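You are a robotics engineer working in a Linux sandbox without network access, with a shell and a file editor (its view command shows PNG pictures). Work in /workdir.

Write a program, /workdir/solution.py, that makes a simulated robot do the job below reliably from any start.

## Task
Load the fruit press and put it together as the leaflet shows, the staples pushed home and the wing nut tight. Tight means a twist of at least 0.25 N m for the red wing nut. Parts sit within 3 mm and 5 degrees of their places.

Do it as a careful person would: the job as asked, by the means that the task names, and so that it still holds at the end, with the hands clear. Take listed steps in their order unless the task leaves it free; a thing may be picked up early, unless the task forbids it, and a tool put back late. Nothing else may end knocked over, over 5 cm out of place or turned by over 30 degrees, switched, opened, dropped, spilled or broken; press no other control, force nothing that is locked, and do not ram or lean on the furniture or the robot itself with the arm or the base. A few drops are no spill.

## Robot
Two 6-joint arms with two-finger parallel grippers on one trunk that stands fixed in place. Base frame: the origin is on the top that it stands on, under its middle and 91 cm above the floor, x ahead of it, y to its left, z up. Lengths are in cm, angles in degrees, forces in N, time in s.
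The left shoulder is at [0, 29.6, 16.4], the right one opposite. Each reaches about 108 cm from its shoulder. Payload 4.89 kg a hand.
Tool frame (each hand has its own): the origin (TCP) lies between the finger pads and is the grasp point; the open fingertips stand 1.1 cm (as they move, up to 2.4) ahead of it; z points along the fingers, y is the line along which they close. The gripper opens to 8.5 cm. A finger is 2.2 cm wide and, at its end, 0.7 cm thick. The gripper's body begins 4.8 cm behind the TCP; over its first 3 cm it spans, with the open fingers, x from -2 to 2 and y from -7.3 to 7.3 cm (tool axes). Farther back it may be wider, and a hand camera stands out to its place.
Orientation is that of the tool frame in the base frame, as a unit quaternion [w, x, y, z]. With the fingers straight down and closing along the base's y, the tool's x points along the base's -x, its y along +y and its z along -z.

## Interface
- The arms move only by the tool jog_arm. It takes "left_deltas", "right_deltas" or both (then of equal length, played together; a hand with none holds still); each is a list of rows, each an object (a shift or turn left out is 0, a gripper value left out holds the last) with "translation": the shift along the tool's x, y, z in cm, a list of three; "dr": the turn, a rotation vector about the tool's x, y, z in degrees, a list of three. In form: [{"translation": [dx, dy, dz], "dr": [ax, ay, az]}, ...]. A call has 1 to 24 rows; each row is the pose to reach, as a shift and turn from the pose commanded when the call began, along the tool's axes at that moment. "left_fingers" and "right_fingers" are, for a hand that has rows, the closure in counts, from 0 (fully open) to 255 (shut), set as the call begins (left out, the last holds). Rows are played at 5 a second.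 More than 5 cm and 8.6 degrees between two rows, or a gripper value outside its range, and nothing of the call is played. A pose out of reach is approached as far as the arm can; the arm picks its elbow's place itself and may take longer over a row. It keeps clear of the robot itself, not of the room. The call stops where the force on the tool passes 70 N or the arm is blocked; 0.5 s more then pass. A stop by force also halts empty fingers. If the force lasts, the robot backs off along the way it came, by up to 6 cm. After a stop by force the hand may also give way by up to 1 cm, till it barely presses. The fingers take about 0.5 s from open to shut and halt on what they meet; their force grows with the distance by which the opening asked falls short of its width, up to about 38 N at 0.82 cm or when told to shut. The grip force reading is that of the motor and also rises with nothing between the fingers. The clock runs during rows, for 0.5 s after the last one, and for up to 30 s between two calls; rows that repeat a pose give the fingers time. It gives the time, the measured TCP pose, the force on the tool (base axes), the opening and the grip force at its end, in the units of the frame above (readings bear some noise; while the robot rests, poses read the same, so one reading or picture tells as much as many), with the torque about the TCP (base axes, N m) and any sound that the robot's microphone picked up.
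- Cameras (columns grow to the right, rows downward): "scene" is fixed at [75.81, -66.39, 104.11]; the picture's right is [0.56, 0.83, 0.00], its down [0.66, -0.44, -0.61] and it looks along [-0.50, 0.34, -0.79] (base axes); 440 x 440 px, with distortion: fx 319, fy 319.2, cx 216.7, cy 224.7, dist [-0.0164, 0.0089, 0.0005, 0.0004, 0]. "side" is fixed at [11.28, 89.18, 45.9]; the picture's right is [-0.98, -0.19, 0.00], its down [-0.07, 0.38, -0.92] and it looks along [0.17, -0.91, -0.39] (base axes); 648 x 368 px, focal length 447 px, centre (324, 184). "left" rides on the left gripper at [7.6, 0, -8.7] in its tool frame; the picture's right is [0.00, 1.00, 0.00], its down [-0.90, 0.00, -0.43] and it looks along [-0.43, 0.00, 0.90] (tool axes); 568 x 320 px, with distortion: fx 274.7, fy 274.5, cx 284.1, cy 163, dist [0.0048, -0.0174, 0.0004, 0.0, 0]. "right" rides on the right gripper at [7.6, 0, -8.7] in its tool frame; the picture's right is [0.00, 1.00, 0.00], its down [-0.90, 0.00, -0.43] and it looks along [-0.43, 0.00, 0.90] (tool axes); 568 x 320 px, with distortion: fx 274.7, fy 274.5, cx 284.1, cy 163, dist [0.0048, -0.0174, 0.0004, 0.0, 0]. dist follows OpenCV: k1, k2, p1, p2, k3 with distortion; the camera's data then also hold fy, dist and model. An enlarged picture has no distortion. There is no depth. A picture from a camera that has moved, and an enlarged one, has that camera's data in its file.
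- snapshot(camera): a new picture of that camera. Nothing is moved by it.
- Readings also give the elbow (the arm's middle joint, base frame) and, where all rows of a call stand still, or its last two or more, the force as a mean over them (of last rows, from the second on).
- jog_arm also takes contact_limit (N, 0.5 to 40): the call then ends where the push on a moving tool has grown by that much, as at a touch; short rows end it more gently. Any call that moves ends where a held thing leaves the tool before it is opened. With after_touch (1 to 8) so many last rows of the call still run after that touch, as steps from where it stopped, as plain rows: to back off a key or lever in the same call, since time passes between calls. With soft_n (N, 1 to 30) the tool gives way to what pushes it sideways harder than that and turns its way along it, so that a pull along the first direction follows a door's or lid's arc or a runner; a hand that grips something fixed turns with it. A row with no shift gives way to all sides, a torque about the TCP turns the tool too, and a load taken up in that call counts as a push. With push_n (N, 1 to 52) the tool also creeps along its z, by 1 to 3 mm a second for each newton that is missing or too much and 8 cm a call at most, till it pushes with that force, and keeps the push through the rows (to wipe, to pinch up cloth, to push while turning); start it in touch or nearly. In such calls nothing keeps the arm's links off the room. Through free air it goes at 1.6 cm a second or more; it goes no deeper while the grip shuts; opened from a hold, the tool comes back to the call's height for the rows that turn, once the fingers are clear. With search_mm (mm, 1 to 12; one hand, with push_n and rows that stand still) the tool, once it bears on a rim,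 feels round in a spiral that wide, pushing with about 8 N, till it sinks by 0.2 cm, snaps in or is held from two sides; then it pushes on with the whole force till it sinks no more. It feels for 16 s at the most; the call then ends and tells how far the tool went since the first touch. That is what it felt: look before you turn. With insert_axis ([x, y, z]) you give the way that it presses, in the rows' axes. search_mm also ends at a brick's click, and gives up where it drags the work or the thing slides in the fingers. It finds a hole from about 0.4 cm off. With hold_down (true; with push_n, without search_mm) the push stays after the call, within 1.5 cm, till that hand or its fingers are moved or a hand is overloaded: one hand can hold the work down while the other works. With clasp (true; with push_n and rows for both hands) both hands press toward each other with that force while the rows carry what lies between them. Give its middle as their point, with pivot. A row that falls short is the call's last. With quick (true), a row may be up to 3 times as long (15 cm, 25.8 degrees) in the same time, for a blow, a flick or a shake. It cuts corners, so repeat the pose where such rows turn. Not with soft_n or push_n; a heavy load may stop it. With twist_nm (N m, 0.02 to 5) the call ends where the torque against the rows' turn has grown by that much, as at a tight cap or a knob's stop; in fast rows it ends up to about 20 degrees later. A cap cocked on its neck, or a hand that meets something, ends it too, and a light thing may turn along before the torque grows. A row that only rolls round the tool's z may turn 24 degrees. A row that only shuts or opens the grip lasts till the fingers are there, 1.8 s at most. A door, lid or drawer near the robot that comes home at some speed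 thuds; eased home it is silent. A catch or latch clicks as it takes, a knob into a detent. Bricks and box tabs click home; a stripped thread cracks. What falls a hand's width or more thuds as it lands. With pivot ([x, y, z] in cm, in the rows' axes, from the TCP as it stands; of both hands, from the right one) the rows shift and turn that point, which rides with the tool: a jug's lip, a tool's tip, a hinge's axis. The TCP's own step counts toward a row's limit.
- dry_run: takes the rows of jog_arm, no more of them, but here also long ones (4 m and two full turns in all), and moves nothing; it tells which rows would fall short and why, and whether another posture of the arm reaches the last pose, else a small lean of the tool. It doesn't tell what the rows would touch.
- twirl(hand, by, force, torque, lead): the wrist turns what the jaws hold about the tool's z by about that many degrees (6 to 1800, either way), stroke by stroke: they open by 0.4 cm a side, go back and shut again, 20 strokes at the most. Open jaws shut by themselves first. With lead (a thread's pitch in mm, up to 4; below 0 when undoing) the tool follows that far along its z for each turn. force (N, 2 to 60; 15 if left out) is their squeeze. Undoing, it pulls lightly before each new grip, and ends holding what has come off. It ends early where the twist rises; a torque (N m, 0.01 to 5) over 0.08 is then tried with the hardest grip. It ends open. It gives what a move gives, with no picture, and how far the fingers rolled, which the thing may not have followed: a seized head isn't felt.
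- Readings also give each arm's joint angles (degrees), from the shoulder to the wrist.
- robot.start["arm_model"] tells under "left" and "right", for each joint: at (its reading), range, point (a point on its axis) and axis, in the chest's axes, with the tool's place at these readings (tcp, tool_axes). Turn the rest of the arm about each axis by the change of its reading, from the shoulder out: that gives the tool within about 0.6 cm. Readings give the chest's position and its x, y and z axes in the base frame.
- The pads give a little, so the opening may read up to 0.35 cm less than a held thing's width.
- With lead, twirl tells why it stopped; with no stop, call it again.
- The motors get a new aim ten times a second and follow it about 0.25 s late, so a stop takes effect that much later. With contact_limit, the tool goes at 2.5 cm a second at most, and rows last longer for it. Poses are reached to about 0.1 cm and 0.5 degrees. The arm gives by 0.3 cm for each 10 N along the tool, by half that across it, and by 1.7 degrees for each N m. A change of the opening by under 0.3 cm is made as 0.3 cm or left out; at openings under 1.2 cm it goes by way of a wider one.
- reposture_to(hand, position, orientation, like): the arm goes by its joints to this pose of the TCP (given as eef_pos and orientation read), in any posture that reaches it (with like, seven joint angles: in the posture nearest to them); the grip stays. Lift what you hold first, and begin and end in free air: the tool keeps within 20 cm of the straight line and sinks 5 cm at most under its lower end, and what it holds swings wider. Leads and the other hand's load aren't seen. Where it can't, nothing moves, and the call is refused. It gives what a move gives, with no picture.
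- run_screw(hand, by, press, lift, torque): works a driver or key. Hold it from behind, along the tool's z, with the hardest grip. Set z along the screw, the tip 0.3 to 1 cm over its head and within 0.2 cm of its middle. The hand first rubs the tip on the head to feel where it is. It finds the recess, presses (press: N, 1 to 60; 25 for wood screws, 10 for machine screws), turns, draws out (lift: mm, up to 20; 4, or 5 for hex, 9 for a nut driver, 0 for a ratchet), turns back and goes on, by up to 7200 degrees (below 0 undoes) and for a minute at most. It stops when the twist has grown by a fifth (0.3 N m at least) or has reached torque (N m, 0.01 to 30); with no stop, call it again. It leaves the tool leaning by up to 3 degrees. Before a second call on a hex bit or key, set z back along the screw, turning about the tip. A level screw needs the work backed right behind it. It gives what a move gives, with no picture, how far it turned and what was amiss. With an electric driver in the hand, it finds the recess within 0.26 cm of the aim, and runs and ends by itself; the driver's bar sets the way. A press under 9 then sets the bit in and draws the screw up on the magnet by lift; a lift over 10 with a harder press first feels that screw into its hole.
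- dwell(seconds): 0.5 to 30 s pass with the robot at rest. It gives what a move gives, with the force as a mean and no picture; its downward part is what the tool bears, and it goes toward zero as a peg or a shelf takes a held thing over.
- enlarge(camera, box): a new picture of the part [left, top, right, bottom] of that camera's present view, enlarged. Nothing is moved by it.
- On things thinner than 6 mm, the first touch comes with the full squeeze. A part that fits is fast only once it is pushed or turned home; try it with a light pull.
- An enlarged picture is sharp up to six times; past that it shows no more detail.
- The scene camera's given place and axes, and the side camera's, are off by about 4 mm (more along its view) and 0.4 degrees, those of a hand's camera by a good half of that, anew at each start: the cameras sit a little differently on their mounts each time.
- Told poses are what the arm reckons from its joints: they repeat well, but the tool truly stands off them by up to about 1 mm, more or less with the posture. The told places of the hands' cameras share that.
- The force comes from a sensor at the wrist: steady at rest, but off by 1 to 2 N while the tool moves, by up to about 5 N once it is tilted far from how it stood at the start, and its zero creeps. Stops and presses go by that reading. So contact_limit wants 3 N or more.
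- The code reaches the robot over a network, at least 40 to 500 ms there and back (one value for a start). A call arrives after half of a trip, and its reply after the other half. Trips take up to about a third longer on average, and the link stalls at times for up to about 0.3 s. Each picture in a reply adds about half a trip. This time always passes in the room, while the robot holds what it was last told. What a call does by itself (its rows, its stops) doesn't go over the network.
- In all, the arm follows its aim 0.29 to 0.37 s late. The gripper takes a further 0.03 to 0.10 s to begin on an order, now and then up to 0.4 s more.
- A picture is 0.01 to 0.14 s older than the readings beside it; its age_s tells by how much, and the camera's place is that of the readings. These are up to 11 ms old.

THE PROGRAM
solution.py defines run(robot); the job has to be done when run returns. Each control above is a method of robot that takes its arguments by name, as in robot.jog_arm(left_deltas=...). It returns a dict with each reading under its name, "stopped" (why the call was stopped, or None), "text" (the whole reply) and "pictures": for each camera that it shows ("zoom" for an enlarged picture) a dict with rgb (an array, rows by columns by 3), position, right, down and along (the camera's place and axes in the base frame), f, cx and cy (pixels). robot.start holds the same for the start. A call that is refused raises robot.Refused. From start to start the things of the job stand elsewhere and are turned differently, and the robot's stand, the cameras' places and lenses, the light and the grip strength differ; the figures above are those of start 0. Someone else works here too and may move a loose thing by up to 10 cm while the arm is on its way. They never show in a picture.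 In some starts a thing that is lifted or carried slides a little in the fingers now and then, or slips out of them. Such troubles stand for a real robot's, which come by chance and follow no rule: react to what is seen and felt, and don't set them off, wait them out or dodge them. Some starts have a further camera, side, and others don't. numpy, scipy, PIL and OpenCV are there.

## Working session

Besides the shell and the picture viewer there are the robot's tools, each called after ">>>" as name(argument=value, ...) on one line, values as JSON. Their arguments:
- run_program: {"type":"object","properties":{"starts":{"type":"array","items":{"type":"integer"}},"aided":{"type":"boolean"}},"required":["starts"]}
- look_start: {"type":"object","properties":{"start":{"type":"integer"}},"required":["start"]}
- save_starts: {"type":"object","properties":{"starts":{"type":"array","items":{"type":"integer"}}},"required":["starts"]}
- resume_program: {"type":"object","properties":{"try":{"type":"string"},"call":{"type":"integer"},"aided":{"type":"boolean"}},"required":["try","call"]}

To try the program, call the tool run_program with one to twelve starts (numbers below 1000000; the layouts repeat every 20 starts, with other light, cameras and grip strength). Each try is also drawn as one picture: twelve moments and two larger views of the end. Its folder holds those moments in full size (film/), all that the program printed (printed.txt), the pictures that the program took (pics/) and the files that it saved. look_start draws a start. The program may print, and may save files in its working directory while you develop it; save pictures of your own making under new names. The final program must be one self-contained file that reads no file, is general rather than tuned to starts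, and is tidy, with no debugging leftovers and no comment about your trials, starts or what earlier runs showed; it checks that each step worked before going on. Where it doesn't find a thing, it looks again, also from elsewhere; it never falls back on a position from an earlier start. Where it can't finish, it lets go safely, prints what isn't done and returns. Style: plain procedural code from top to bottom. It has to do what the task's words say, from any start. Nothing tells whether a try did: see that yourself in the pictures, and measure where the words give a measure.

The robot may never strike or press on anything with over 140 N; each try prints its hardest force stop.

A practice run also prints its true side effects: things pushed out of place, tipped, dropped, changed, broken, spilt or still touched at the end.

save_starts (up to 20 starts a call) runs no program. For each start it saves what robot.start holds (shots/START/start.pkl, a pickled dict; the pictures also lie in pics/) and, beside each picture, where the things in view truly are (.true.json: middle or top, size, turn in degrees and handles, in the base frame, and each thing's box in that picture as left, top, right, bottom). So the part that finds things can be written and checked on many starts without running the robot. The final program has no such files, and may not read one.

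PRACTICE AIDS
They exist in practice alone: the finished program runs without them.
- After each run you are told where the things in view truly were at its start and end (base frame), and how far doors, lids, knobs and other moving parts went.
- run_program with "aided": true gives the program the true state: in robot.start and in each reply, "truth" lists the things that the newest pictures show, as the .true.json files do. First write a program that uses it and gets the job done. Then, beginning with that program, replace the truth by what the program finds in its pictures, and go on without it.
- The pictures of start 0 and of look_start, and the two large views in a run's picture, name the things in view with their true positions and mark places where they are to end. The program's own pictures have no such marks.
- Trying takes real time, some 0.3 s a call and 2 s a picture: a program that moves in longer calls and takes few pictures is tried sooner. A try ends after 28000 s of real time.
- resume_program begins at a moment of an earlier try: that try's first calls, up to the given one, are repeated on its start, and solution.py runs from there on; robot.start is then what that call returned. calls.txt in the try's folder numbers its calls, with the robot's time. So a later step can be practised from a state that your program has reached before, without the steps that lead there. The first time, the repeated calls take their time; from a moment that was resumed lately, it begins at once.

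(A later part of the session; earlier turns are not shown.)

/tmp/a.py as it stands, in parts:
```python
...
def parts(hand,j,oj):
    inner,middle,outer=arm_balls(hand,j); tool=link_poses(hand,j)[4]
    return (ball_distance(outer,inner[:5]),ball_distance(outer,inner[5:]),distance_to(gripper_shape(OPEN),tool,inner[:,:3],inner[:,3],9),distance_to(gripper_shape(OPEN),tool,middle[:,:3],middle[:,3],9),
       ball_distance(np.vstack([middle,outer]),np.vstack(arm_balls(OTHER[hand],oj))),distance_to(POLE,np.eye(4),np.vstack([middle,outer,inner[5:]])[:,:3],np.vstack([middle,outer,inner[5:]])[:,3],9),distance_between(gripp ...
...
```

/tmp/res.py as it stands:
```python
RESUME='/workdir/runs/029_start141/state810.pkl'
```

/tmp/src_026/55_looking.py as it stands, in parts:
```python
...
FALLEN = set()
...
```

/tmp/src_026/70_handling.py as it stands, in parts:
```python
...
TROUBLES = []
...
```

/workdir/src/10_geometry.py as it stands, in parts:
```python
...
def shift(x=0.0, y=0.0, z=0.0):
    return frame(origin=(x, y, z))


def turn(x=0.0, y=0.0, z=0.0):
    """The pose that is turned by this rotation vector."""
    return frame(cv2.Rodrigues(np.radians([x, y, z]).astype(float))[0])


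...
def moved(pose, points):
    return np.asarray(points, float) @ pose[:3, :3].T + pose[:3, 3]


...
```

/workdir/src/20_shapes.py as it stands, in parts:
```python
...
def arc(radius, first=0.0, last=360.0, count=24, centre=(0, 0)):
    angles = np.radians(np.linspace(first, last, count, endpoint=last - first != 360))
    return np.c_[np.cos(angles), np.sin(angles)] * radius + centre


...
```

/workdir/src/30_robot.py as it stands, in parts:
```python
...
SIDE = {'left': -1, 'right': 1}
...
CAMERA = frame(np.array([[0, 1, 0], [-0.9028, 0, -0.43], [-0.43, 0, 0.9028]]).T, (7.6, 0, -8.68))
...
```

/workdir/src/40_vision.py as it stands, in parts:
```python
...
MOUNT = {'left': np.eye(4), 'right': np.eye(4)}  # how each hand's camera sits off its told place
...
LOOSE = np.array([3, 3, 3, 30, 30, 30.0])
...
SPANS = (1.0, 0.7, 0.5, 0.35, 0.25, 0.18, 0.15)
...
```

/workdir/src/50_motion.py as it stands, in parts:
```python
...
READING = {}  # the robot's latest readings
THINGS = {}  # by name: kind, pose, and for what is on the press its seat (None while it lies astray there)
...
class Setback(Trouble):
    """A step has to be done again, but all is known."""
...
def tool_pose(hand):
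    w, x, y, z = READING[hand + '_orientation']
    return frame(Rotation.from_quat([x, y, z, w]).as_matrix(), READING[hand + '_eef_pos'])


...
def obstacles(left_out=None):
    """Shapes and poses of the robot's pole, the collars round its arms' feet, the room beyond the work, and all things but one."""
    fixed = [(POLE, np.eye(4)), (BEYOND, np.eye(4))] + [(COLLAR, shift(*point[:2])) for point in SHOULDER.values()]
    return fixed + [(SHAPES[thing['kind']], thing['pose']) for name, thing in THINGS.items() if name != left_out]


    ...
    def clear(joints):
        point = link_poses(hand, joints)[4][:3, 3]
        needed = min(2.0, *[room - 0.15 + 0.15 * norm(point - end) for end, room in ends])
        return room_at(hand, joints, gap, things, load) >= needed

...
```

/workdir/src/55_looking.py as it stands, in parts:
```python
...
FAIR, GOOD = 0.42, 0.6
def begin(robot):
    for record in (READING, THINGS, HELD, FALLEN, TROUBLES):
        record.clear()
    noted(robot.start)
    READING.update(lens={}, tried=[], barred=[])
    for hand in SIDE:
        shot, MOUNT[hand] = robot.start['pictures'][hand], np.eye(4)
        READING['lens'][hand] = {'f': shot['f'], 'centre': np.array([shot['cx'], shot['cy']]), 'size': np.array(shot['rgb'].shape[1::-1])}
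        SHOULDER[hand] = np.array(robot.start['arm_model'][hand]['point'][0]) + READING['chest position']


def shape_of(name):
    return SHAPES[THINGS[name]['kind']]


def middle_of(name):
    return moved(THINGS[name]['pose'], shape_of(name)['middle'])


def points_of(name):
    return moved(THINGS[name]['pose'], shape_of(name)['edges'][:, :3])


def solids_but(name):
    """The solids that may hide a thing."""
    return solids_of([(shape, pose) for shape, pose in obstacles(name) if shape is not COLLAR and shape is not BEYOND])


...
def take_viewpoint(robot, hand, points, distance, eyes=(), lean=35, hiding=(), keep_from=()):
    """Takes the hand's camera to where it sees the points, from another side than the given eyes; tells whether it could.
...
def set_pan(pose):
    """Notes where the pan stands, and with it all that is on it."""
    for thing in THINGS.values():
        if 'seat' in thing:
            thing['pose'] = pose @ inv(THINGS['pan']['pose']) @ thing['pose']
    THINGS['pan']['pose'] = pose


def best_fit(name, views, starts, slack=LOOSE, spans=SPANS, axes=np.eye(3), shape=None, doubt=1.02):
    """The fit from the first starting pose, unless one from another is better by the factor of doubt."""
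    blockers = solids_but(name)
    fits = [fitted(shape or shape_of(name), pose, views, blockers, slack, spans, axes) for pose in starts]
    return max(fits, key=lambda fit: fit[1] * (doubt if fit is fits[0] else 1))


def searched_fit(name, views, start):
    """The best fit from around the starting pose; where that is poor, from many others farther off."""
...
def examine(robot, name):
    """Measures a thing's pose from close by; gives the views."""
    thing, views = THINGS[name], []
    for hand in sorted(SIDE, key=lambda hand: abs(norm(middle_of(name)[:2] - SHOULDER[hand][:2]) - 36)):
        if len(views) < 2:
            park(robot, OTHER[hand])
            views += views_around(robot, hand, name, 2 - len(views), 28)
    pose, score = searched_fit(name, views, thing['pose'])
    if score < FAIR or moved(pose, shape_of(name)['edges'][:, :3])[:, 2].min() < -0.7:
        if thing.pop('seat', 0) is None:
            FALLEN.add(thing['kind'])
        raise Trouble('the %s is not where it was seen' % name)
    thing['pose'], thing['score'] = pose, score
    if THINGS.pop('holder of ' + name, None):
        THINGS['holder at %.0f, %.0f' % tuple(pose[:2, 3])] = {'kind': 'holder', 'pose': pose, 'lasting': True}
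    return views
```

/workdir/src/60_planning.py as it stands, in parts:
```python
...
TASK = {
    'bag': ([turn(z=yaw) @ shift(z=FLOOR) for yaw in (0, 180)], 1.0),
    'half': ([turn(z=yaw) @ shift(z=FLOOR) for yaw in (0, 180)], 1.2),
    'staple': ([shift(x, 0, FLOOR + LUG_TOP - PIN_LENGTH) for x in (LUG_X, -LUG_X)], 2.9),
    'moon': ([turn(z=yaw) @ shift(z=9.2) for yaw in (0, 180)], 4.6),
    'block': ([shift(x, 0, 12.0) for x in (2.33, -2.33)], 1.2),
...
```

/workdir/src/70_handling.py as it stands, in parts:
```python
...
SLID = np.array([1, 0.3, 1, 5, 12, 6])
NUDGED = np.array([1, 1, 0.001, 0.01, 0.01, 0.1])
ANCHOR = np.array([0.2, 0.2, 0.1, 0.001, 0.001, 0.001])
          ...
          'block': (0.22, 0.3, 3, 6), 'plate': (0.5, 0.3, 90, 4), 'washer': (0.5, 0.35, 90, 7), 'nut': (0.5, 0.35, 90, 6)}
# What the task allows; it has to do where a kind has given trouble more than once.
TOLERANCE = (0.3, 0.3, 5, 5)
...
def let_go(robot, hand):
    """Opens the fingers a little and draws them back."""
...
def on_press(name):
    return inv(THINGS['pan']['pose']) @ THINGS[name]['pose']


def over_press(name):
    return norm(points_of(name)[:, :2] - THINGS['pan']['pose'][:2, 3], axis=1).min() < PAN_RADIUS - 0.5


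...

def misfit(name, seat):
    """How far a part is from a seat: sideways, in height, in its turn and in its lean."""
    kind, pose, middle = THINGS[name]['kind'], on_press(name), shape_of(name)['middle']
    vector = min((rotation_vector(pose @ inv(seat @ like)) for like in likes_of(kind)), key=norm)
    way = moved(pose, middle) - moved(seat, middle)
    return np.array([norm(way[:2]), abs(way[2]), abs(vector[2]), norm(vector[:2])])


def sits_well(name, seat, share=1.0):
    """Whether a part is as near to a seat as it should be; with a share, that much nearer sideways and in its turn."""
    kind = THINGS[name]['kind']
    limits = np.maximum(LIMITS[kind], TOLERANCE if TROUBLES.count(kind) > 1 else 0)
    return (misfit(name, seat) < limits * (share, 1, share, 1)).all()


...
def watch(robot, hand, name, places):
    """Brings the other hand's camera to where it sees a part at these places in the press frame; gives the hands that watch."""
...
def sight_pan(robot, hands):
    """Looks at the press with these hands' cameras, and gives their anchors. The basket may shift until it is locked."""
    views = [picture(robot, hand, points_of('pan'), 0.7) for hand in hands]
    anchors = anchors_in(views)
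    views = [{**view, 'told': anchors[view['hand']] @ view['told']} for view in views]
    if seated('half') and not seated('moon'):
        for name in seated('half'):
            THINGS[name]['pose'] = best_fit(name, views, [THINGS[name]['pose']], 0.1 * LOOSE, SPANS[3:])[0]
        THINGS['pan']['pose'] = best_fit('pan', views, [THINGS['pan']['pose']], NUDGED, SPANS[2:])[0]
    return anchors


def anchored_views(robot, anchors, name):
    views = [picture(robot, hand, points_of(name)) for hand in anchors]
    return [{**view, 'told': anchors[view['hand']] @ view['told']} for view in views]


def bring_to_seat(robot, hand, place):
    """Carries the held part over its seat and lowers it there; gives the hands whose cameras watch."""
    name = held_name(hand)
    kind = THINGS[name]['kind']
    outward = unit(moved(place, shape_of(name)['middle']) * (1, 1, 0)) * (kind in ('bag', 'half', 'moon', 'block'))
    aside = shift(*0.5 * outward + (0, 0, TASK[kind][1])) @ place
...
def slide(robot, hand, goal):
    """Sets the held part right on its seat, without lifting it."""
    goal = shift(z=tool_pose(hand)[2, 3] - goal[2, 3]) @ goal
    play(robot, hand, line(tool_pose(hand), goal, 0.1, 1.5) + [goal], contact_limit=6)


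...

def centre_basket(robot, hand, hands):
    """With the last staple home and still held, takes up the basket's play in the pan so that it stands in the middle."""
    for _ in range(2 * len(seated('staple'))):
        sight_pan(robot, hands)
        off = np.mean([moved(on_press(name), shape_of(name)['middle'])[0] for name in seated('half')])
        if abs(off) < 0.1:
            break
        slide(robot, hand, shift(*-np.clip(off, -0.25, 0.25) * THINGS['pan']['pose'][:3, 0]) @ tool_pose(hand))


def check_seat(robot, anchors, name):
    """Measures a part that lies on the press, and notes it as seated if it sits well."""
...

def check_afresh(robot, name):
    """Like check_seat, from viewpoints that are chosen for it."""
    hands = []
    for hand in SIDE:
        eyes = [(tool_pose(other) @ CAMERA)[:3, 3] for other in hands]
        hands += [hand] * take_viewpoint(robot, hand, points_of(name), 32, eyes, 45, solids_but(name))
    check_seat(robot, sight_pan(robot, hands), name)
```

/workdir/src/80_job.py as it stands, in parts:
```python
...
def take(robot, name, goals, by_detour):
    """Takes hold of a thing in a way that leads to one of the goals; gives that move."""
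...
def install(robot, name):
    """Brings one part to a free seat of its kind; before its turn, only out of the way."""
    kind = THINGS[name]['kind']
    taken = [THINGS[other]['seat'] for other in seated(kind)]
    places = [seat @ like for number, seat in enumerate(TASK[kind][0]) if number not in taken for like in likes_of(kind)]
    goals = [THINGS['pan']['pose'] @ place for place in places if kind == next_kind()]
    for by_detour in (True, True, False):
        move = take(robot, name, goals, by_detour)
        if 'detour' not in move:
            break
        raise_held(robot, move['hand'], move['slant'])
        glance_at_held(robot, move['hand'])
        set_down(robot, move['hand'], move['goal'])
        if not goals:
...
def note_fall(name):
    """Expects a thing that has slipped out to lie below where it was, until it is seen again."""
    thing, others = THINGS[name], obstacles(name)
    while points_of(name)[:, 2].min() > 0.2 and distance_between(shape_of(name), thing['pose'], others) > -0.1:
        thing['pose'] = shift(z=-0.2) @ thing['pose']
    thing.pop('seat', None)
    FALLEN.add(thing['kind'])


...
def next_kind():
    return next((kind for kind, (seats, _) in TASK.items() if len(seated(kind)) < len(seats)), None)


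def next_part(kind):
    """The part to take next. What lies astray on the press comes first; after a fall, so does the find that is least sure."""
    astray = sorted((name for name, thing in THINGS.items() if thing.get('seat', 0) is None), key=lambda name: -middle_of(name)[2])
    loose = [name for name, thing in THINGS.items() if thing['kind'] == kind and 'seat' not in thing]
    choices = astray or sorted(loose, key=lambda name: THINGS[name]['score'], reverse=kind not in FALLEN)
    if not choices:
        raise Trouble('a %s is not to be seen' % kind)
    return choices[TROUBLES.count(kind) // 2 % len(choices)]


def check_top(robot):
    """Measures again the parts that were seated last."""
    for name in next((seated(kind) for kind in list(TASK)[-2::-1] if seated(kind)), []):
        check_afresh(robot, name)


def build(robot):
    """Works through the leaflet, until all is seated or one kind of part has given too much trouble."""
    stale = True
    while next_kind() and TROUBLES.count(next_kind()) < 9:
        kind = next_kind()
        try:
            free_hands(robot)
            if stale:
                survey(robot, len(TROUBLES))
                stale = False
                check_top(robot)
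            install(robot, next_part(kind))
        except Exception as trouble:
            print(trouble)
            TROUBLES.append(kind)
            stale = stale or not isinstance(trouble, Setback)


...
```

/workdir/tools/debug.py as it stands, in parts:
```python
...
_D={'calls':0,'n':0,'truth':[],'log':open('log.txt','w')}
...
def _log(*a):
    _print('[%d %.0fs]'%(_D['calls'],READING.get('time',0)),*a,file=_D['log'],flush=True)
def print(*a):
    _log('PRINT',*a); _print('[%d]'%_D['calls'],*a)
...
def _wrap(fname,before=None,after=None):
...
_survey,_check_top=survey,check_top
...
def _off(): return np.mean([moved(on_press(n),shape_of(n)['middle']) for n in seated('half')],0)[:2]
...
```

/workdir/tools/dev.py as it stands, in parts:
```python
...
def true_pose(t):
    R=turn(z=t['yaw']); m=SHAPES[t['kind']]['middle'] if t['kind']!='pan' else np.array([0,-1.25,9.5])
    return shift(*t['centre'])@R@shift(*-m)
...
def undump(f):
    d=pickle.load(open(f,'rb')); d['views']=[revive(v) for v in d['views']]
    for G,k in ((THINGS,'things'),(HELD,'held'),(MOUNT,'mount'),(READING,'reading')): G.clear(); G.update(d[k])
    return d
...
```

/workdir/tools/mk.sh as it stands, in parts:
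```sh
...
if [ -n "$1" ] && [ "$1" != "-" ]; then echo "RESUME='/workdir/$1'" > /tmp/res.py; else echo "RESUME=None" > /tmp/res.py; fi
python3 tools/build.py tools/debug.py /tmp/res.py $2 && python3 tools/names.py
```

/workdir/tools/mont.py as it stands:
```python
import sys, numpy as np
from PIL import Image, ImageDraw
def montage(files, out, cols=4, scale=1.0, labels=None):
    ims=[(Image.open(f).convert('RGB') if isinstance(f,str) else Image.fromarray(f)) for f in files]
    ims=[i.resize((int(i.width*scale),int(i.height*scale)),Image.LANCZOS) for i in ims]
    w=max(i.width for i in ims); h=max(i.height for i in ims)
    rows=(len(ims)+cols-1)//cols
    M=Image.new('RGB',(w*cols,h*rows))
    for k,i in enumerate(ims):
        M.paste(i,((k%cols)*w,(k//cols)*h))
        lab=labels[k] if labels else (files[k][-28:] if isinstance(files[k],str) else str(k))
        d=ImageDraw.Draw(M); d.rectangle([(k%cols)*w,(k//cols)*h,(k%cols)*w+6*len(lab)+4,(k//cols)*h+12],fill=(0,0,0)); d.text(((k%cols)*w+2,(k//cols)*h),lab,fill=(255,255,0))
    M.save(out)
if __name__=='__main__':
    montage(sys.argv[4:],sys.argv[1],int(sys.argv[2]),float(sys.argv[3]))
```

```bash
cd /workdir; python3 - <<'EOF'
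def rep(p,old,new,n=1):
    s=open(p).read(); assert s.count(old)==n,(p,old,s.count(old)); open(p,'w').write(s.replace(old,new))
H,J,L='src/70_handling.py','src/80_job.py','src/55_looking.py'
rep(H,'''gives their anchors. The basket may shift until it is locked."""''','''gives their anchors. The basket has some play in the pan."""''')
rep(H,"""    if seated('half') and not seated('moon'):
        for name in seated('half'):
            THINGS[name]['pose'] = best_fit(name, views, [THINGS[name]['pose']], 0.1 * LOOSE, SPANS[3:])[0]
        THINGS['pan']['pose'] = best_fit('pan', views, [THINGS['pan']['pose']], NUDGED, SPANS[2:])[0]
    return anchors
""","""    for name in seated('half'):
        THINGS[name]['pose'] = best_fit(name, views, [THINGS[name]['pose']], 0.1 * LOOSE, SPANS[3:])[0]
    if seated('half'):
        starts = [shift(*xy) @ THINGS['pan']['pose'] for xy in [(0, 0), *arc(0.3, count=6)]]
        THINGS['pan']['pose'] = best_fit('pan', views, starts, NUDGED, SPANS[2:], doubt=1.05)[0]
    return anchors


def sight_afresh(robot, name):
    \"\"\"Like sight_pan, from viewpoints that are chosen for a part.\"\"\"
    hands = []
    for hand in SIDE:
        eyes = [(tool_pose(other) @ CAMERA)[:3, 3] for other in hands]
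        hands += [hand] * take_viewpoint(robot, hand, points_of(name), 32, eyes, 45, solids_but(name))
    return sight_pan(robot, hands)
""")
s=open(H).read(); i=s.index("\n\ndef check_afresh"); open(H,'w').write(s[:i].rstrip()+'\n')
rep(H,'''def centre_basket(robot, hand, hands):
    """With the last staple home and still held, takes up the basket's play in the pan so that it stands in the middle."""
    for _ in range(2 * len(seated('staple'))):
        sight_pan(robot, hands)
        off = np.mean([moved(on_press(name), shape_of(name)['middle'])[0] for name in seated('half')])
        if abs(off) < 0.1:
            break
        slide(robot, hand, shift(*-np.clip(off, -0.25, 0.25) * THINGS['pan']['pose'][:3, 0]) @ tool_pose(hand))
''','''def basket_offset():
    """How far the basket stands off the spindle along its seam."""
    return np.mean([moved(on_press(name), shape_of(name)['middle'])[0] for name in seated('half')])


def centre_basket(robot, hand, hands):
    """With both staples home and one of them held, takes up the basket's play in the pan so that it stands in the middle."""
    for _ in range(2 * len(seated('staple'))):
        sight_pan(robot, hands)
        if abs(basket_offset()) < 0.1:
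            break
        slide(robot, hand, shift(*-np.clip(basket_offset(), -0.25, 0.25) * THINGS['pan']['pose'][:3, 0]) @ tool_pose(hand))
''')
rep(H,"# What the task allows; it has to do where a kind has given trouble more than once.",
      "# What the task allows; it has to do where a kind has given trouble more than once, or lies under later parts.")
rep(H,"""def misfit(name, seat):""","""def kinds_after(kind):
    return list(TASK)[list(TASK).index(kind) + 1:]


def misfit(name, seat):""")
rep(H,"TOLERANCE if TROUBLES.count(kind) > 1 else 0)","TOLERANCE if TROUBLES.count(kind) > 1 or any(map(seated, kinds_after(kind))) else 0)")
rep(L,"READING.update(lens={}, tried=[], barred=[])","READING.update(lens={}, tried=[], barred=[], checks_due=0)")
rep(L,"""        if thing.pop('seat', 0) is None:
            FALLEN.add(thing['kind'])
""","""        if 'seat' in thing:
            del thing['seat']
            FALLEN.add(thing['kind'])
""")
rep(J,'''"""Brings one part to a free seat of its kind; before its turn, only out of the way."""''',
      '''"""Brings one part to a free seat of its kind; before its turn, or while the press is yet to be checked, only out of the way."""''')
rep(J,"for place in places if kind == next_kind()]","for place in places if kind == next_kind() and not READING['checks_due']]")
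rep(J,"""        check_afresh(robot, name)
    READING['tried'].clear()""","""        check_seat(robot, sight_afresh(robot, name), name)
    READING['tried'].clear()""")
rep(J,'''"""Expects a thing that has slipped out to lie below where it was, until it is seen again."""
    thing, others = THINGS[name], obstacles(name)
''','''"""Expects a thing that has slipped out to lie below where it was, until it is seen again. A heavy one may have upset the press."""
    thing, others = THINGS[name], obstacles(name)
    if over_press(name) and thing['kind'] in ('half', 'moon', 'block', 'plate'):
        READING['checks_due'] = 3
''')
rep(J,'''    """The part to take next. What lies astray on the press comes first; after a fall, so does the find that is least sure."""
    astray = sorted((name for name, thing in THINGS.items() if thing.get('seat', 0) is None), key=lambda name: -middle_of(name)[2])
    loose = [name for name, thing in THINGS.items() if thing['kind'] == kind and 'seat' not in thing]
    choices = astray or sorted(loose, key=lambda name: THINGS[name]['score'], reverse=kind not in FALLEN)
''','''    """The part to take next. What is on the press astray or out of turn comes first; after a fall, so does the find that is least sure."""
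    astray = [name for name, thing in THINGS.items() if thing.get('seat', 0) is None] + sum(map(seated, kinds_after(kind)), [])
    loose = [name for name, thing in THINGS.items() if thing['kind'] == kind and 'seat' not in thing]
    choices = (sorted(astray, key=lambda name: -middle_of(name)[2])
               or sorted(loose, key=lambda name: THINGS[name]['score'], reverse=kind not in FALLEN))
''')
rep(J,'''def check_top(robot):
    """Measures again the parts that were seated last."""
    for name in next((seated(kind) for kind in list(TASK)[-2::-1] if seated(kind)), []):
        check_afresh(robot, name)
''','''def check_top(robot, layers=1):
    """Measures again the parts of so many kinds that were seated last."""
    for names in [seated(kind) for kind in list(TASK)[:-1] if seated(kind)][-layers:]:
        for name in names:
            check_seat(robot, sight_afresh(robot, name), name)


def set_right(robot):
    """After a fall onto the press, brings a locked basket back to the middle by a staple, and checks the upper parts."""
    READING['checks_due'] -= 1
    for name in seated('staple'):
        sight_afresh(robot, seated('half')[0])
        if abs(basket_offset()) < 0.15:
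            break
        hand = take(robot, name, [THINGS[name]['pose']], False)['hand']
        centre_basket(robot, hand, watch(robot, hand, name, [on_press(name)] * 2))
        let_go(robot, hand)
    check_top(robot, 2)
    READING['checks_due'] = 0
''')
rep(J,"""            install(robot, next_part(kind))
""","""            if READING['checks_due'] and 'seat' not in THINGS[next_part(kind)]:
                set_right(robot)
            install(robot, next_part(kind))
""")
rep('tools/debug.py',"""def check_top(robot):
    if not(RESUME and _D.setdefault('tops',0)==0): _check_top(robot)""","""def check_top(robot,layers=1):
    if not(RESUME and _D.setdefault('tops',0)==0): _check_top(robot,layers)""")
open('tools/debug.py','a').write("_wrap('set_right',before=lambda robot:_log('set right',READING['checks_due']),after=lambda r,robot:_log('is right',seated('half') and _off()))\n")
EOF
tools/mk.sh -; python3 tools/build.py; python3 tools/names.py
cat > tools/t_buried.py <<'EOF'
"""how well parts under later ones are measured, and the pan refit from a wrong belief"""
exec(open('/workdir/tools/dev.py').read())
class R: pass
for run in sys.argv[1:]:
    seen={}
    for f in sorted(glob.glob(f'runs/{run}/f*_sight_pan.pkl'),key=lambda f:int(f.split('/f')[-1].split('_')[0])):
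        d=undump(f); k=next_kind(); low={'plate':'moon','staple':'bag','moon':'half','block':'staple'}.get(k)
        if not low or len(d['views'])<2 or seen.get(k,0)>=2: continue
        seen[k]=seen.get(k,0)+1
        V={v['hand']:v for v in d['views']}; picture=lambda robot,hand,*a:V[hand]
        if k!='staple':
            for n in seated('half'): THINGS[n]['pose']=shift(*0.3*THINGS['pan']['pose'][:3,0])@THINGS[n]['pose']
        A=sight_pan(None,list(V)); o=basket_offset(); A=sight_pan(None,list(V)); o2=basket_offset()
        out=[]
        for n in seated(low):
            pose,sc=searched_fit(n,anchored_views(None,A,n),THINGS[n]['pose']); THINGS[n]['pose']=pose
            out.append('%.2f %s'%(sc,misfit(n,TASK[low][0][THINGS[n]['seat']])))
        print(run[-3:],f.split('/')[-1][:5],low,'offset %.2f %.2f'%(o,o2),*out,flush=True)
EOF
(OMP_NUM_THREADS=1 python3 tools/t_buried.py 029_start146 029_start136 029_start137 > /tmp/r1.txt 2>&1 & OMP_NUM_THREADS=1 python3 tools/t_buried.py 029_start138 029_start152 029_start143 > /tmp/r2.txt 2>&1; wait); cat /tmp/r1.txt /tmp/r2.txt | sed -E 's/ +/ /g; s/\[ /[/g; s/ \]/]/g'
```

```text
146 f509_ bag offset -0.02 -0.02 0.74 [0.15 0.09 0.26 2.36] 0.67 [0.1 0. 1.24 0.89]
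146 f515_ bag offset -0.03 -0.03 0.61 [0.08 0.07 0.12 0.23] 0.72 [0.05 0.12 0.39 0.64]
146 f714_ half offset 0.18 0.18 0.63 [0.22 0.14 0.63 1.35] 0.74 [0.16 0.06 0.55 0.13]
146 f720_ half offset 0.22 0.22 0.66 [0.28 0.08 0.35 0.24] 0.73 [0.16 0.09 1.16 0.14]
146 f922_ staple offset 0.21 0.19 0.69 [0.39 0.3 1.23 4.08] 0.63 [0.25 0.35 0.57 14.59]
146 f928_ staple offset 0.15 0.14 0.72 [0.26 0.1 0.52 3.23] 0.68 [0.09 0.32 1.14 2.74]
146 f1123 moon offset 0.20 0.18 0.42 [0.69 0.33 16.56 19.1] 0.55 [0.2 0.12 0.2 0.63]
146 f1129 moon offset 0.18 0.17 0.48 [0.19 0.09 0.55 1.88] 0.51 [0.18 0.13 0.39 0.28]
136 f404_ bag offset 0.02 0.02 0.71 [0.2 0.09 0.21 3.56] 0.64 [0.08 0.01 0.31 0.67]
136 f410_ bag offset 0.03 0.03 0.64 [0.14 0.01 0.52 0.47] 0.72 [0.15 0.05 0.26 0.5]
136 f589_ half offset 0.03 0.02 0.62 [0.1 0.05 0.52 0.52] 0.71 [0.17 0.06 0.25 0.33]
136 f595_ half offset 0.17 0.01 0.62 [0.06 0.05 0.86 0.37] 0.65 [0.11 0.04 0.12 0.54]
136 f786_ staple offset 0.17 0.02 0.61 [0.08 0.13 2.06 2.67] 0.65 [0.12 0.21 0.28 2.9]
136 f792_ staple offset 0.13 0.03 0.63 [0.44 0.5 1.12 1.61] 0.72 [0.18 0.08 1.91 4.42]
136 f1013 moon offset 0.04 0.05 0.44 [1.29 1.38 12.82 9.76] 0.42 [0.22 0.03 0.5 1.74]
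136 f1019 moon offset 0.04 0.05 0.48 [2.5 2.75 7.68 8.79] 0.39 [0.89 0.44 17.98 25.22]
137 f365_ bag offset 0.04 0.04 0.73 [0.04 0.05 0.16 1.44] 0.56 [1.16 0.64 2.67 21.67]
137 f371_ bag offset 0.05 0.05 0.65 [0.06 0.09 0.05 1.64] 0.62 [0.27 0.15 0.49 3.38]
137 f506_ half offset 0.26 0.09 0.64 [0.05 0.06 0.4 0.44] 0.64 [0.12 0.08 1.04 0.81]
137 f512_ half offset 0.02 0.05 0.64 [0.09 0.1 0.2 0.17] 0.61 [0.06 0.06 1.02 0.5]
137 f718_ staple offset 0.07 0.05 0.71 [0.11 0.03 0.66 2.26] 0.75 [0.08 0.06 1.55 1.82]
137 f724_ staple offset 0.12 0.08 0.74 [0.37 0.43 0.25 0.74] 0.69 [0.04 0.02 0.52 2.91]
137 f1031 moon offset 0.04 0.03 0.44 [0.17 0.06 3.06 5.71] 0.51 [3.16 3.72 0.58 6.17]
137 f1037 moon offset 0.03 0.02 0.47 [0.01 0.85 0.8 12.] 0.63 [1.47 3.21 11.32 13.34]
138 f413_ bag offset -0.07 -0.07 0.59 [0.03 0.01 1.27 1.97] 0.68 [0.33 0.19 1.43 9.97]
138 f419_ bag offset -0.07 -0.08 0.68 [0.42 0.29 1.41 3.4] 0.65 [0.02 0.06 0.06 1.14]
138 f706_ half offset -0.12 -0.14 0.72 [0.15 0.05 0.07 0.12] 0.65 [0.13 0.06 0.62 0.4]
138 f712_ half offset -0.06 -0.13 0.67 [0.19 0.01 0.41 0.42] 0.64 [0.15 0. 0.36 0.72]
138 f893_ staple offset -0.06 -0.10 0.70 [0.15 0.01 1.21 0.51] 0.71 [0.18 0.15 0.91 1.19]
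138 f902_ staple offset -0.12 -0.11 0.72 [0.21 0.29 0.98 2.54] 0.72 [0.08 0.04 0.3 3.93]
138 f1271 moon offset -0.07 -0.09 0.52 [0.14 0.04 0.57 1.34] 0.45 [0.16 0.11 1.96 2.67]
138 f1277 moon offset -0.11 -0.13 0.40 [0.19 0.06 0.86 0.46] 0.44 [0.08 0.04 0.65 0.72]
152 f549_ bag offset 0.04 0.04 0.62 [0.16 0.11 2.32 2.24] 0.73 [0.12 0.02 0.17 0.45]
152 f555_ bag offset 0.03 0.03 0.70 [0.27 0.24 1.47 6.81] 0.62 [0.16 0.01 0.76 1.32]
152 f756_ half offset 0.13 0.12 0.65 [0.17 0.09 0.63 0.54] 0.65 [0.12 0.02 0.14 0.3]
152 f762_ half offset 0.01 0.06 0.61 [0.2 0.12 1.08 0.44] 0.65 [0.13 0.04 0.15 0.21]
152 f1052 staple offset 0.30 0.13 0.64 [0.28 0.09 0.66 3.4] 0.63 [0.21 0.12 3. 3.63]
152 f1058 staple offset 0.07 0.06 0.66 [0.11 0.06 0.13 2.52] 0.56 [0.13 0.02 2.66 1.79]
152 f1141 moon offset 0.10 0.13 0.46 [0.71 1.83 6.68 3.34] 0.51 [0.37 1.94 6.11 3.]
152 f1147 moon offset 0.11 0.11 0.49 [0.18 0.16 0.46 4.48] 0.53 [0.4 1.95 8.75 2.72]
143 f383_ bag offset -0.01 -0.01 0.62 [0.24 0.07 0.45 7.62] 0.68 [0.07 0.06 0.05 0.48]
143 f389_ bag offset -0.03 -0.04 0.64 [0.15 0.15 0.47 2.39] 0.66 [0.03 0.06 0.08 0.49]
143 f532_ half offset -0.01 -0.02 0.64 [0.01 0.07 0.19 0.54] 0.65 [0.19 0.04 0.6 0.31]
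143 f540_ half offset -0.03 -0.05 0.61 [0.03 0.06 0.05 0.11] 0.68 [0.15 0.05 0.51 0.11]
143 f1074 staple offset 0.01 -0.00 0.77 [0.12 0.05 0.1 1.34] 0.75 [0.13 0.07 0.48 1.16]
143 f1080 staple offset -0.00 -0.00 0.73 [0.04 0.03 1.99 1.9] 0.72 [0.21 0.06 0.04 1.8]
143 f1171 moon offset 0.02 0.01 0.51 [2.78 2.94 0.43 9.42] 0.54 [0.07 0.07 0.15 0.52]
143 f1177 moon offset 0.01 0.01 0.52 [2.76 2.93 0.67 9.55] 0.52 [0.07 0.05 0.13 0.53]
```

```bash
cd /workdir; cat > tools/t_buried.py <<'EOF'
"""planar fits of parts under later ones: from the right seat, and from one that is 8 degrees / 0.45 cm off"""
exec(open('/workdir/tools/dev.py').read())
FLAT=np.array([0.5,0.5,0.02,0.05,0.05,10])
def flat(n,views,seat):
    starts=[seat@turn(z=y) for y in (0,5,-5,10,-10,16,-16)]+[shift(*xy)@seat for xy in arc(0.45,count=6)]
    return best_fit(n,views,starts,FLAT,SPANS[2:],doubt=1.1)
for run in sys.argv[1:]:
    seen={}
    for f in sorted(glob.glob(f'runs/{run}/f*_sight_pan.pkl'),key=lambda f:int(f.split('/f')[-1].split('_')[0])):
        d=undump(f); k=next_kind(); low={'plate':'moon','staple':'bag','moon':'bag','block':'bag'}.get(k)
        if k=='moon' and not seated('moon'): continue
        if not low or len(d['views'])<2 or seen.get(k,0)>=(1 if k=='block' else 2): continue
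        seen[k]=seen.get(k,0)+1
        V={v['hand']:v for v in d['views']}; picture=lambda robot,hand,*a:V[hand]
        A=sight_pan(None,list(V)); out=[]
        for n in seated(low):
            S=TASK[low][0][THINGS[n]['seat']]; P=THINGS['pan']['pose']@S; views=anchored_views(None,A,n); old=THINGS[n]['pose']; o=[]
            for st in (P,P@turn(z=8),P@shift(0.45)):
                THINGS[n]['pose'],sc=flat(n,views,st); o.append('%.2f %.2f/%.1f'%(sc,*misfit(n,S)[[0,2]]))
            THINGS[n]['pose']=old; out.append(', '.join(o))
        print(run[-3:],k[:5],low,' || '.join(out),flush=True)
EOF
(OMP_NUM_THREADS=1 python3 tools/t_buried.py 029_start146 029_start136 029_start137 > /tmp/r1.txt 2>&1 & OMP_NUM_THREADS=1 python3 tools/t_buried.py 029_start138 029_start152 029_start143 > /tmp/r2.txt 2>&1; wait); cat /tmp/r1.txt /tmp/r2.txt | sort -k2,2 -s
```

```text
146 block bag 0.54 0.48/0.5, 0.55 0.19/1.1, 0.51 0.45/0.7 || 0.67 0.70/0.0, 0.51 0.11/1.6, 0.65 0.75/0.0
136 block bag 0.31 0.64/12.5, 0.33 0.90/9.2, 0.25 0.59/13.5 || 0.31 0.42/0.6, 0.25 0.18/0.7, 0.31 0.80/0.4
137 block bag 0.45 0.44/0.0, 0.34 0.49/8.4, 0.51 0.57/1.7 || 0.33 0.34/0.5, 0.29 1.13/7.0, 0.28 0.52/0.5
138 block bag 0.42 0.42/0.1, 0.39 1.10/21.3, 0.44 0.82/0.8 || 0.39 0.10/1.0, 0.39 0.11/1.1, 0.39 0.45/1.0
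152 block bag 0.28 0.22/0.2, 0.21 0.34/3.1, 0.28 0.21/0.3 || 0.54 0.56/0.0, 0.49 0.83/2.1, 0.55 0.72/0.2
143 block bag 0.41 0.28/0.6, 0.33 0.14/6.1, 0.43 0.62/0.3 || 0.50 0.37/0.0, 0.48 0.50/8.0, 0.49 0.59/0.1
146 moon bag 0.76 0.18/0.3, 0.76 0.20/0.2, 0.76 0.19/0.2 || 0.47 0.13/0.0, 0.43 0.48/5.9, 0.50 0.47/0.0
146 moon bag 0.28 0.13/0.3, 0.27 0.13/0.6, 0.32 0.54/4.8 || 0.27 0.92/19.5, 0.18 0.13/2.7, 0.22 0.15/0.1
136 moon bag 0.61 0.10/0.2, 0.55 0.39/5.2, 0.59 0.08/0.1 || 0.54 0.45/0.0, 0.28 0.49/6.3, 0.55 0.22/0.2
136 moon bag 0.49 0.35/4.5, 0.49 0.49/4.5, 0.49 0.23/2.4 || 0.30 0.68/1.6, 0.20 0.28/6.9, 0.32 0.94/1.6
137 moon bag 0.59 0.28/0.9, 0.52 0.30/1.0, 0.58 0.26/0.9 || 0.69 0.12/0.1, 0.69 0.12/0.2, 0.69 0.12/0.1
137 moon bag 0.40 0.06/1.6, 0.42 0.43/7.2, 0.44 0.35/2.8 || 0.74 0.13/0.1, 0.69 0.11/0.4, 0.74 0.14/0.1
138 moon bag 0.48 0.44/0.3, 0.36 0.38/6.3, 0.51 0.86/0.3 || 0.77 0.09/0.3, 0.76 0.12/0.4, 0.77 0.09/0.3
138 moon bag 0.41 0.92/19.3, 0.14 0.48/6.4, 0.26 0.85/0.6 || 0.34 0.01/0.2, 0.33 0.12/0.2, 0.33 0.44/0.1
152 moon bag 0.62 0.07/0.3, 0.63 0.09/0.1, 0.62 0.07/0.4 || 0.36 0.27/0.1, 0.27 0.23/0.4, 0.38 0.82/0.1
152 moon bag 0.62 0.14/0.3, 0.62 0.17/0.2, 0.62 0.12/0.3 || 0.33 0.33/0.0, 0.38 0.11/7.5, 0.35 0.73/0.1
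143 moon bag 0.43 0.22/0.4, 0.34 0.09/0.9, 0.42 0.25/0.4 || 0.67 0.07/0.2, 0.67 0.13/0.1, 0.68 0.07/0.2
143 moon bag 0.40 0.38/0.3, 0.39 0.14/1.0, 0.43 0.81/0.4 || 0.63 0.06/0.6, 0.62 0.08/0.3, 0.62 0.06/0.7
146 plate moon 0.44 0.15/0.0, 0.44 0.16/0.1, 0.44 0.15/0.1 || 0.50 0.19/0.9, 0.52 0.18/0.6, 0.52 0.20/0.7
146 plate moon 0.49 0.16/0.2, 0.48 0.18/0.3, 0.49 0.16/0.2 || 0.46 0.13/0.2, 0.48 0.15/0.4, 0.48 0.17/0.5
136 plate moon 0.35 0.22/0.5, 0.35 0.24/0.4, 0.33 0.29/0.3 || 0.44 0.20/0.4, 0.45 0.20/0.4, 0.44 0.21/0.4
136 plate moon 0.30 0.20/0.6, 0.31 0.21/0.4, 0.30 0.25/0.5 || 0.44 0.19/0.0, 0.45 0.19/0.0, 0.43 0.21/0.1
137 plate moon 0.46 0.07/0.7, 0.46 0.06/0.8, 0.46 0.08/0.8 || 0.47 0.13/0.5, 0.48 0.13/0.5, 0.47 0.14/0.4
137 plate moon 0.43 0.07/0.7, 0.43 0.06/0.8, 0.43 0.08/0.7 || 0.47 0.12/0.7, 0.47 0.11/0.7, 0.47 0.12/0.7
138 plate moon 0.50 0.16/0.4, 0.51 0.17/0.4, 0.51 0.16/0.4 || 0.47 0.06/0.1, 0.46 0.07/0.3, 0.44 0.14/1.1
138 plate moon 0.44 0.18/1.1, 0.44 0.18/1.1, 0.43 0.18/1.0 || 0.45 0.08/0.3, 0.45 0.08/0.4, 0.45 0.08/0.3
152 plate moon 0.45 0.11/0.5, 0.46 0.10/0.5, 0.45 0.11/0.5 || 0.48 0.19/0.5, 0.48 0.17/0.4, 0.47 0.11/0.8
152 plate moon 0.51 0.08/0.6, 0.51 0.10/0.4, 0.50 0.12/0.3 || 0.52 0.13/0.4, 0.49 0.17/0.2, 0.53 0.11/0.3
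143 plate moon 0.43 0.04/0.3, 0.43 0.04/0.2, 0.40 0.67/0.5 || 0.56 0.11/0.5, 0.56 0.11/0.4, 0.55 0.11/0.4
143 plate moon 0.43 0.05/0.3, 0.43 0.05/0.4, 0.44 0.06/0.2 || 0.55 0.11/0.5, 0.55 0.11/0.6, 0.54 0.11/0.6
146 stapl bag 0.74 0.18/0.3, 0.73 0.21/0.2, 0.74 0.19/0.3 || 0.61 0.09/0.1, 0.66 0.12/1.1, 0.61 0.09/0.7
146 stapl bag 0.60 0.15/0.1, 0.60 0.17/0.1, 0.60 0.13/0.3 || 0.65 0.09/0.3, 0.64 0.12/0.2, 0.65 0.10/0.2
136 stapl bag 0.71 0.08/0.5, 0.72 0.09/0.7, 0.71 0.07/0.4 || 0.62 0.10/0.5, 0.63 0.09/0.5, 0.64 0.12/0.5
136 stapl bag 0.62 0.12/0.6, 0.64 0.12/0.6, 0.62 0.12/0.6 || 0.67 0.07/0.2, 0.65 0.03/0.3, 0.67 0.09/0.2
137 stapl bag 0.69 0.01/0.3, 0.68 0.02/0.4, 0.69 0.01/0.2 || 0.58 0.13/0.8, 0.59 0.13/0.9, 0.59 0.13/0.8
137 stapl bag 0.52 0.03/0.1, 0.52 0.03/0.1, 0.54 0.03/0.0 || 0.59 0.12/0.8, 0.58 0.13/0.8, 0.59 0.11/0.8
138 stapl bag 0.56 0.07/0.7, 0.57 0.07/0.7, 0.55 0.08/0.8 || 0.68 0.06/0.8, 0.67 0.09/0.9, 0.68 0.04/0.7
138 stapl bag 0.66 0.03/0.6, 0.65 0.05/0.5, 0.66 0.03/0.8 || 0.60 0.08/0.3, 0.59 0.11/1.0, 0.60 0.08/0.8
152 stapl bag 0.60 0.05/0.8, 0.60 0.04/1.0, 0.62 0.06/1.4 || 0.72 0.12/0.0, 0.72 0.10/0.1, 0.71 0.14/0.1
152 stapl bag 0.69 0.10/0.3, 0.70 0.13/0.0, 0.64 0.61/0.3 || 0.57 0.20/0.9, 0.59 0.13/0.5, 0.55 0.24/1.5
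143 stapl bag 0.64 0.06/0.6, 0.64 0.05/0.6, 0.65 0.06/0.7 || 0.65 0.03/0.1, 0.66 0.05/0.0, 0.64 0.06/0.2
143 stapl bag 0.59 0.05/0.6, 0.60 0.05/0.5, 0.60 0.06/0.7 || 0.63 0.05/0.2, 0.57 0.09/0.4, 0.64 0.05/0.1
```

```bash
cd /workdir; python3 - <<'EOF'
def rep(p,old,new,n=1):
    s=open(p).read(); assert s.count(old)==n,(p,old,s.count(old)); open(p,'w').write(s.replace(old,new))
H,J,L='src/70_handling.py','src/80_job.py','src/55_looking.py'
rep(H,"NUDGED = ","SLIDING = np.array([0.5, 0.5, 0.02, 0.05, 0.05, 10])\nNUDGED = ")
open(H,'a').write('''

def check_under(robot, name):
    """Measures a seated part that later ones partly hide; it can only have slid on its seat."""
    thing, views = THINGS[name], anchored_views(robot, sight_afresh(robot, name), name)
    seat = TASK[thing['kind']][0][thing['seat']]
    starts = [seat @ turn(z=yaw) for yaw in (0, 5, -5, 10, -10, 16, -16)] + [shift(*xy) @ seat for xy in arc(0.45, count=6)]
    pose, score = best_fit(name, views, [THINGS['pan']['pose'] @ start for start in starts], SLIDING, SPANS[2:], doubt=1.1)
    if score > 0.8 * FAIR:
        thing['pose'] = pose
        if not sits_well(name, seat):
            thing['seat'] = None
            raise Setback('the %s has been pushed off its seat' % name)
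''')
rep(J,'''def check_top(robot, layers=1):
    """Measures again the parts of so many kinds that were seated last."""
    for names in [seated(kind) for kind in list(TASK)[:-1] if seated(kind)][-layers:]:
        for name in names:
            check_seat(robot, sight_afresh(robot, name), name)
''','''def check_top(robot):
    """Measures again the parts that were seated last."""
    for name in next((seated(kind) for kind in list(TASK)[-2::-1] if seated(kind)), []):
        check_seat(robot, sight_afresh(robot, name), name)
''')
rep(J,"""    check_top(robot, 2)
""","""    for name in seated('moon') or seated('bag'):
        check_under(robot, name)
    check_top(robot)
""")
rep(J,"and checks the upper parts.","and checks the parts that can slide.")
rep('tools/debug.py',"""def check_top(robot,layers=1):
    if not(RESUME and _D.setdefault('tops',0)==0): _check_top(robot,layers)""","""def check_top(robot):
    if not(RESUME and _D.setdefault('tops',0)==0): _check_top(robot)""")
EOF
cat > tools/mkstate.py <<'EOF'
"""mkstate.py RUN call x y yaw kind: a state with all before that kind at its nominal seat"""
exec(open('/workdir/tools/dev.py').read())
run,c,x,y,yaw,kind=sys.argv[1],int(sys.argv[2]),*map(float,sys.argv[3:6]),sys.argv[6]
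P=true_pose({'kind':'pan','centre':[x,y,9.5],'yaw':yaw}); T={'pan':{'kind':'pan','pose':P}}
for k in list(TASK)[:list(TASK).index(kind)]:
    for i,s in enumerate(TASK[k][0]): T[k+' %d'%(i+1) if len(TASK[k][0])>1 else k]={'kind':k,'pose':P@s,'seat':i,'score':0.7}
T[kind]={'kind':kind,'pose':P,'score':0.7}
pickle.dump((T,{},MOUNT,{},c),open(f'runs/{run}/state{c}.pkl','wb'))
EOF
python3 tools/mkstate.py 032_start179 638 34.5 4.7 -87 plate; tools/mkfall.sh 032_start179 639 plate; sed -n '630,642p' runs/032_start179/calls.txt | tr '\n' ';'
```

```text
state 638
630 1209.7 s enlarge;631 1212.0 s jog_arm;632 1215.5 s jog_arm;633 1217.7 s jog_arm;634 1217.9 s enlarge;635 1219.6 s jog_arm;636 1221.5 s jog_arm;637 1225.4 s jog_arm;638 1225.5 s enlarge;639 1228.8 s jog_arm;640 1232.9 s jog_arm;641 1237.2 s jog_arm;642 1241.7 s jog_arm;
```

>>> resume_program(try="032_start179", call=639, aided=true)

```text
start 179: the program ran to its end; ended at 3289 s after 872 calls; force stops 0; side effects: none; picture: runs/033_start179/film.png
truly, at the start (base frame, cm): fruit press pan middle [34.5, 4.7, 9.5], turned -87.0 degrees; press basket half middle [49.8, 36.1, 5.2], turned 173.0 degrees; basket staple middle [25.6, 40.2, 4.0], turned -89.0 degrees; apple pulp bag middle [45.7, -14.9, 3.8], turned 65.0 degrees; half moon board middle [14.7, 3.2, 1.4], turned 127.0 degrees; pressing block middle [35.6, 48.8, 2.4], turned 93.0 degrees; press basket half middle [34.7, 35.8, 5.5], turned -89.0 degrees; basket staple middle [25.5, 45.2, 4.0], turned -89.0 degrees; apple pulp bag middle [36.0, -17.3, 3.8], turned -98.0 degrees; half moon board middle [25.6, -16.1, 2.6], turned 25.0 degrees; pressing block middle [19.0, 35.8, 1.2], turned -174.0 degrees; pressure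 plate middle [18.2, -33.9, 2.4], turned -21.0 degrees; brass thrust washer middle [30.2, -34.0, 2.2], turned -98.0 degrees; red wing nut middle [31.1, -27.3, 2.7], turned -8.0 degrees; fruit press leaflet middle [63.5, 3.6, 13.3], turned -89.0 degrees; dark press board middle [33.1, -23.9, 1.6], turned -98.0 degrees
truly, at the end (base frame, cm): fruit press pan middle [34.5, 4.7, 9.5], turned -87.0 degrees; press basket half middle [32.1, 4.5, 8.3], turned 93.0 degrees; basket staple middle [36.1, -3.4, 11.7], turned -88.0 degrees; apple pulp bag middle [32.4, 4.6, 6.6], turned 92.0 degrees; half moon board middle [39.3, 4.9, 10.6], turned -83.0 degrees; pressing block middle [36.0, 28.1, 2.4], turned 0.0 degrees; press basket half middle [39.4, 4.8, 8.3], turned -88.0 degrees; basket staple middle [35.4, 12.8, 11.7], turned -87.0 degrees; apple pulp bag middle [39.1, 4.9, 6.6], turned -87.0 degrees; half moon board middle [32.4, 4.5, 10.6], turned 90.0 degrees; pressing block middle [18.0, 16.2, 1.2], turned 0.0 degrees; pressure plate middle [42.1, -17.8, 2.4], turned -132.0 degrees; brass thrust washer middle [30.2, -34.0, 2.2], turned -98.0 degrees; red wing nut middle [31.1, -27.3, 2.7], turned -8.0 degrees
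truly, parts that move: island near top drawer slides from 0 (shut) to 482 (open) mm: 0 at the start, 0 to 0 on the way, 0 at the end
[785] the block 1 does not sit well
[904] the block 2 does not sit well
[947] the moon 1 has been pushed off its seat
[953] there is no way to take the moon 1
[1016] there is no way to take the moon 1
[1086] there is no way to take the moon 1
[1159] there is no way to take the moon 1
[1228] there is no way to take the moon 1
[1297] there is no way to take the moon 1
[1374] there is no way to take the moon 1
[1435] there is no way to take the moon 1
[1505] there is no way to take the moon 1
[1508] not done: moon, block, plate, washer, nut
```

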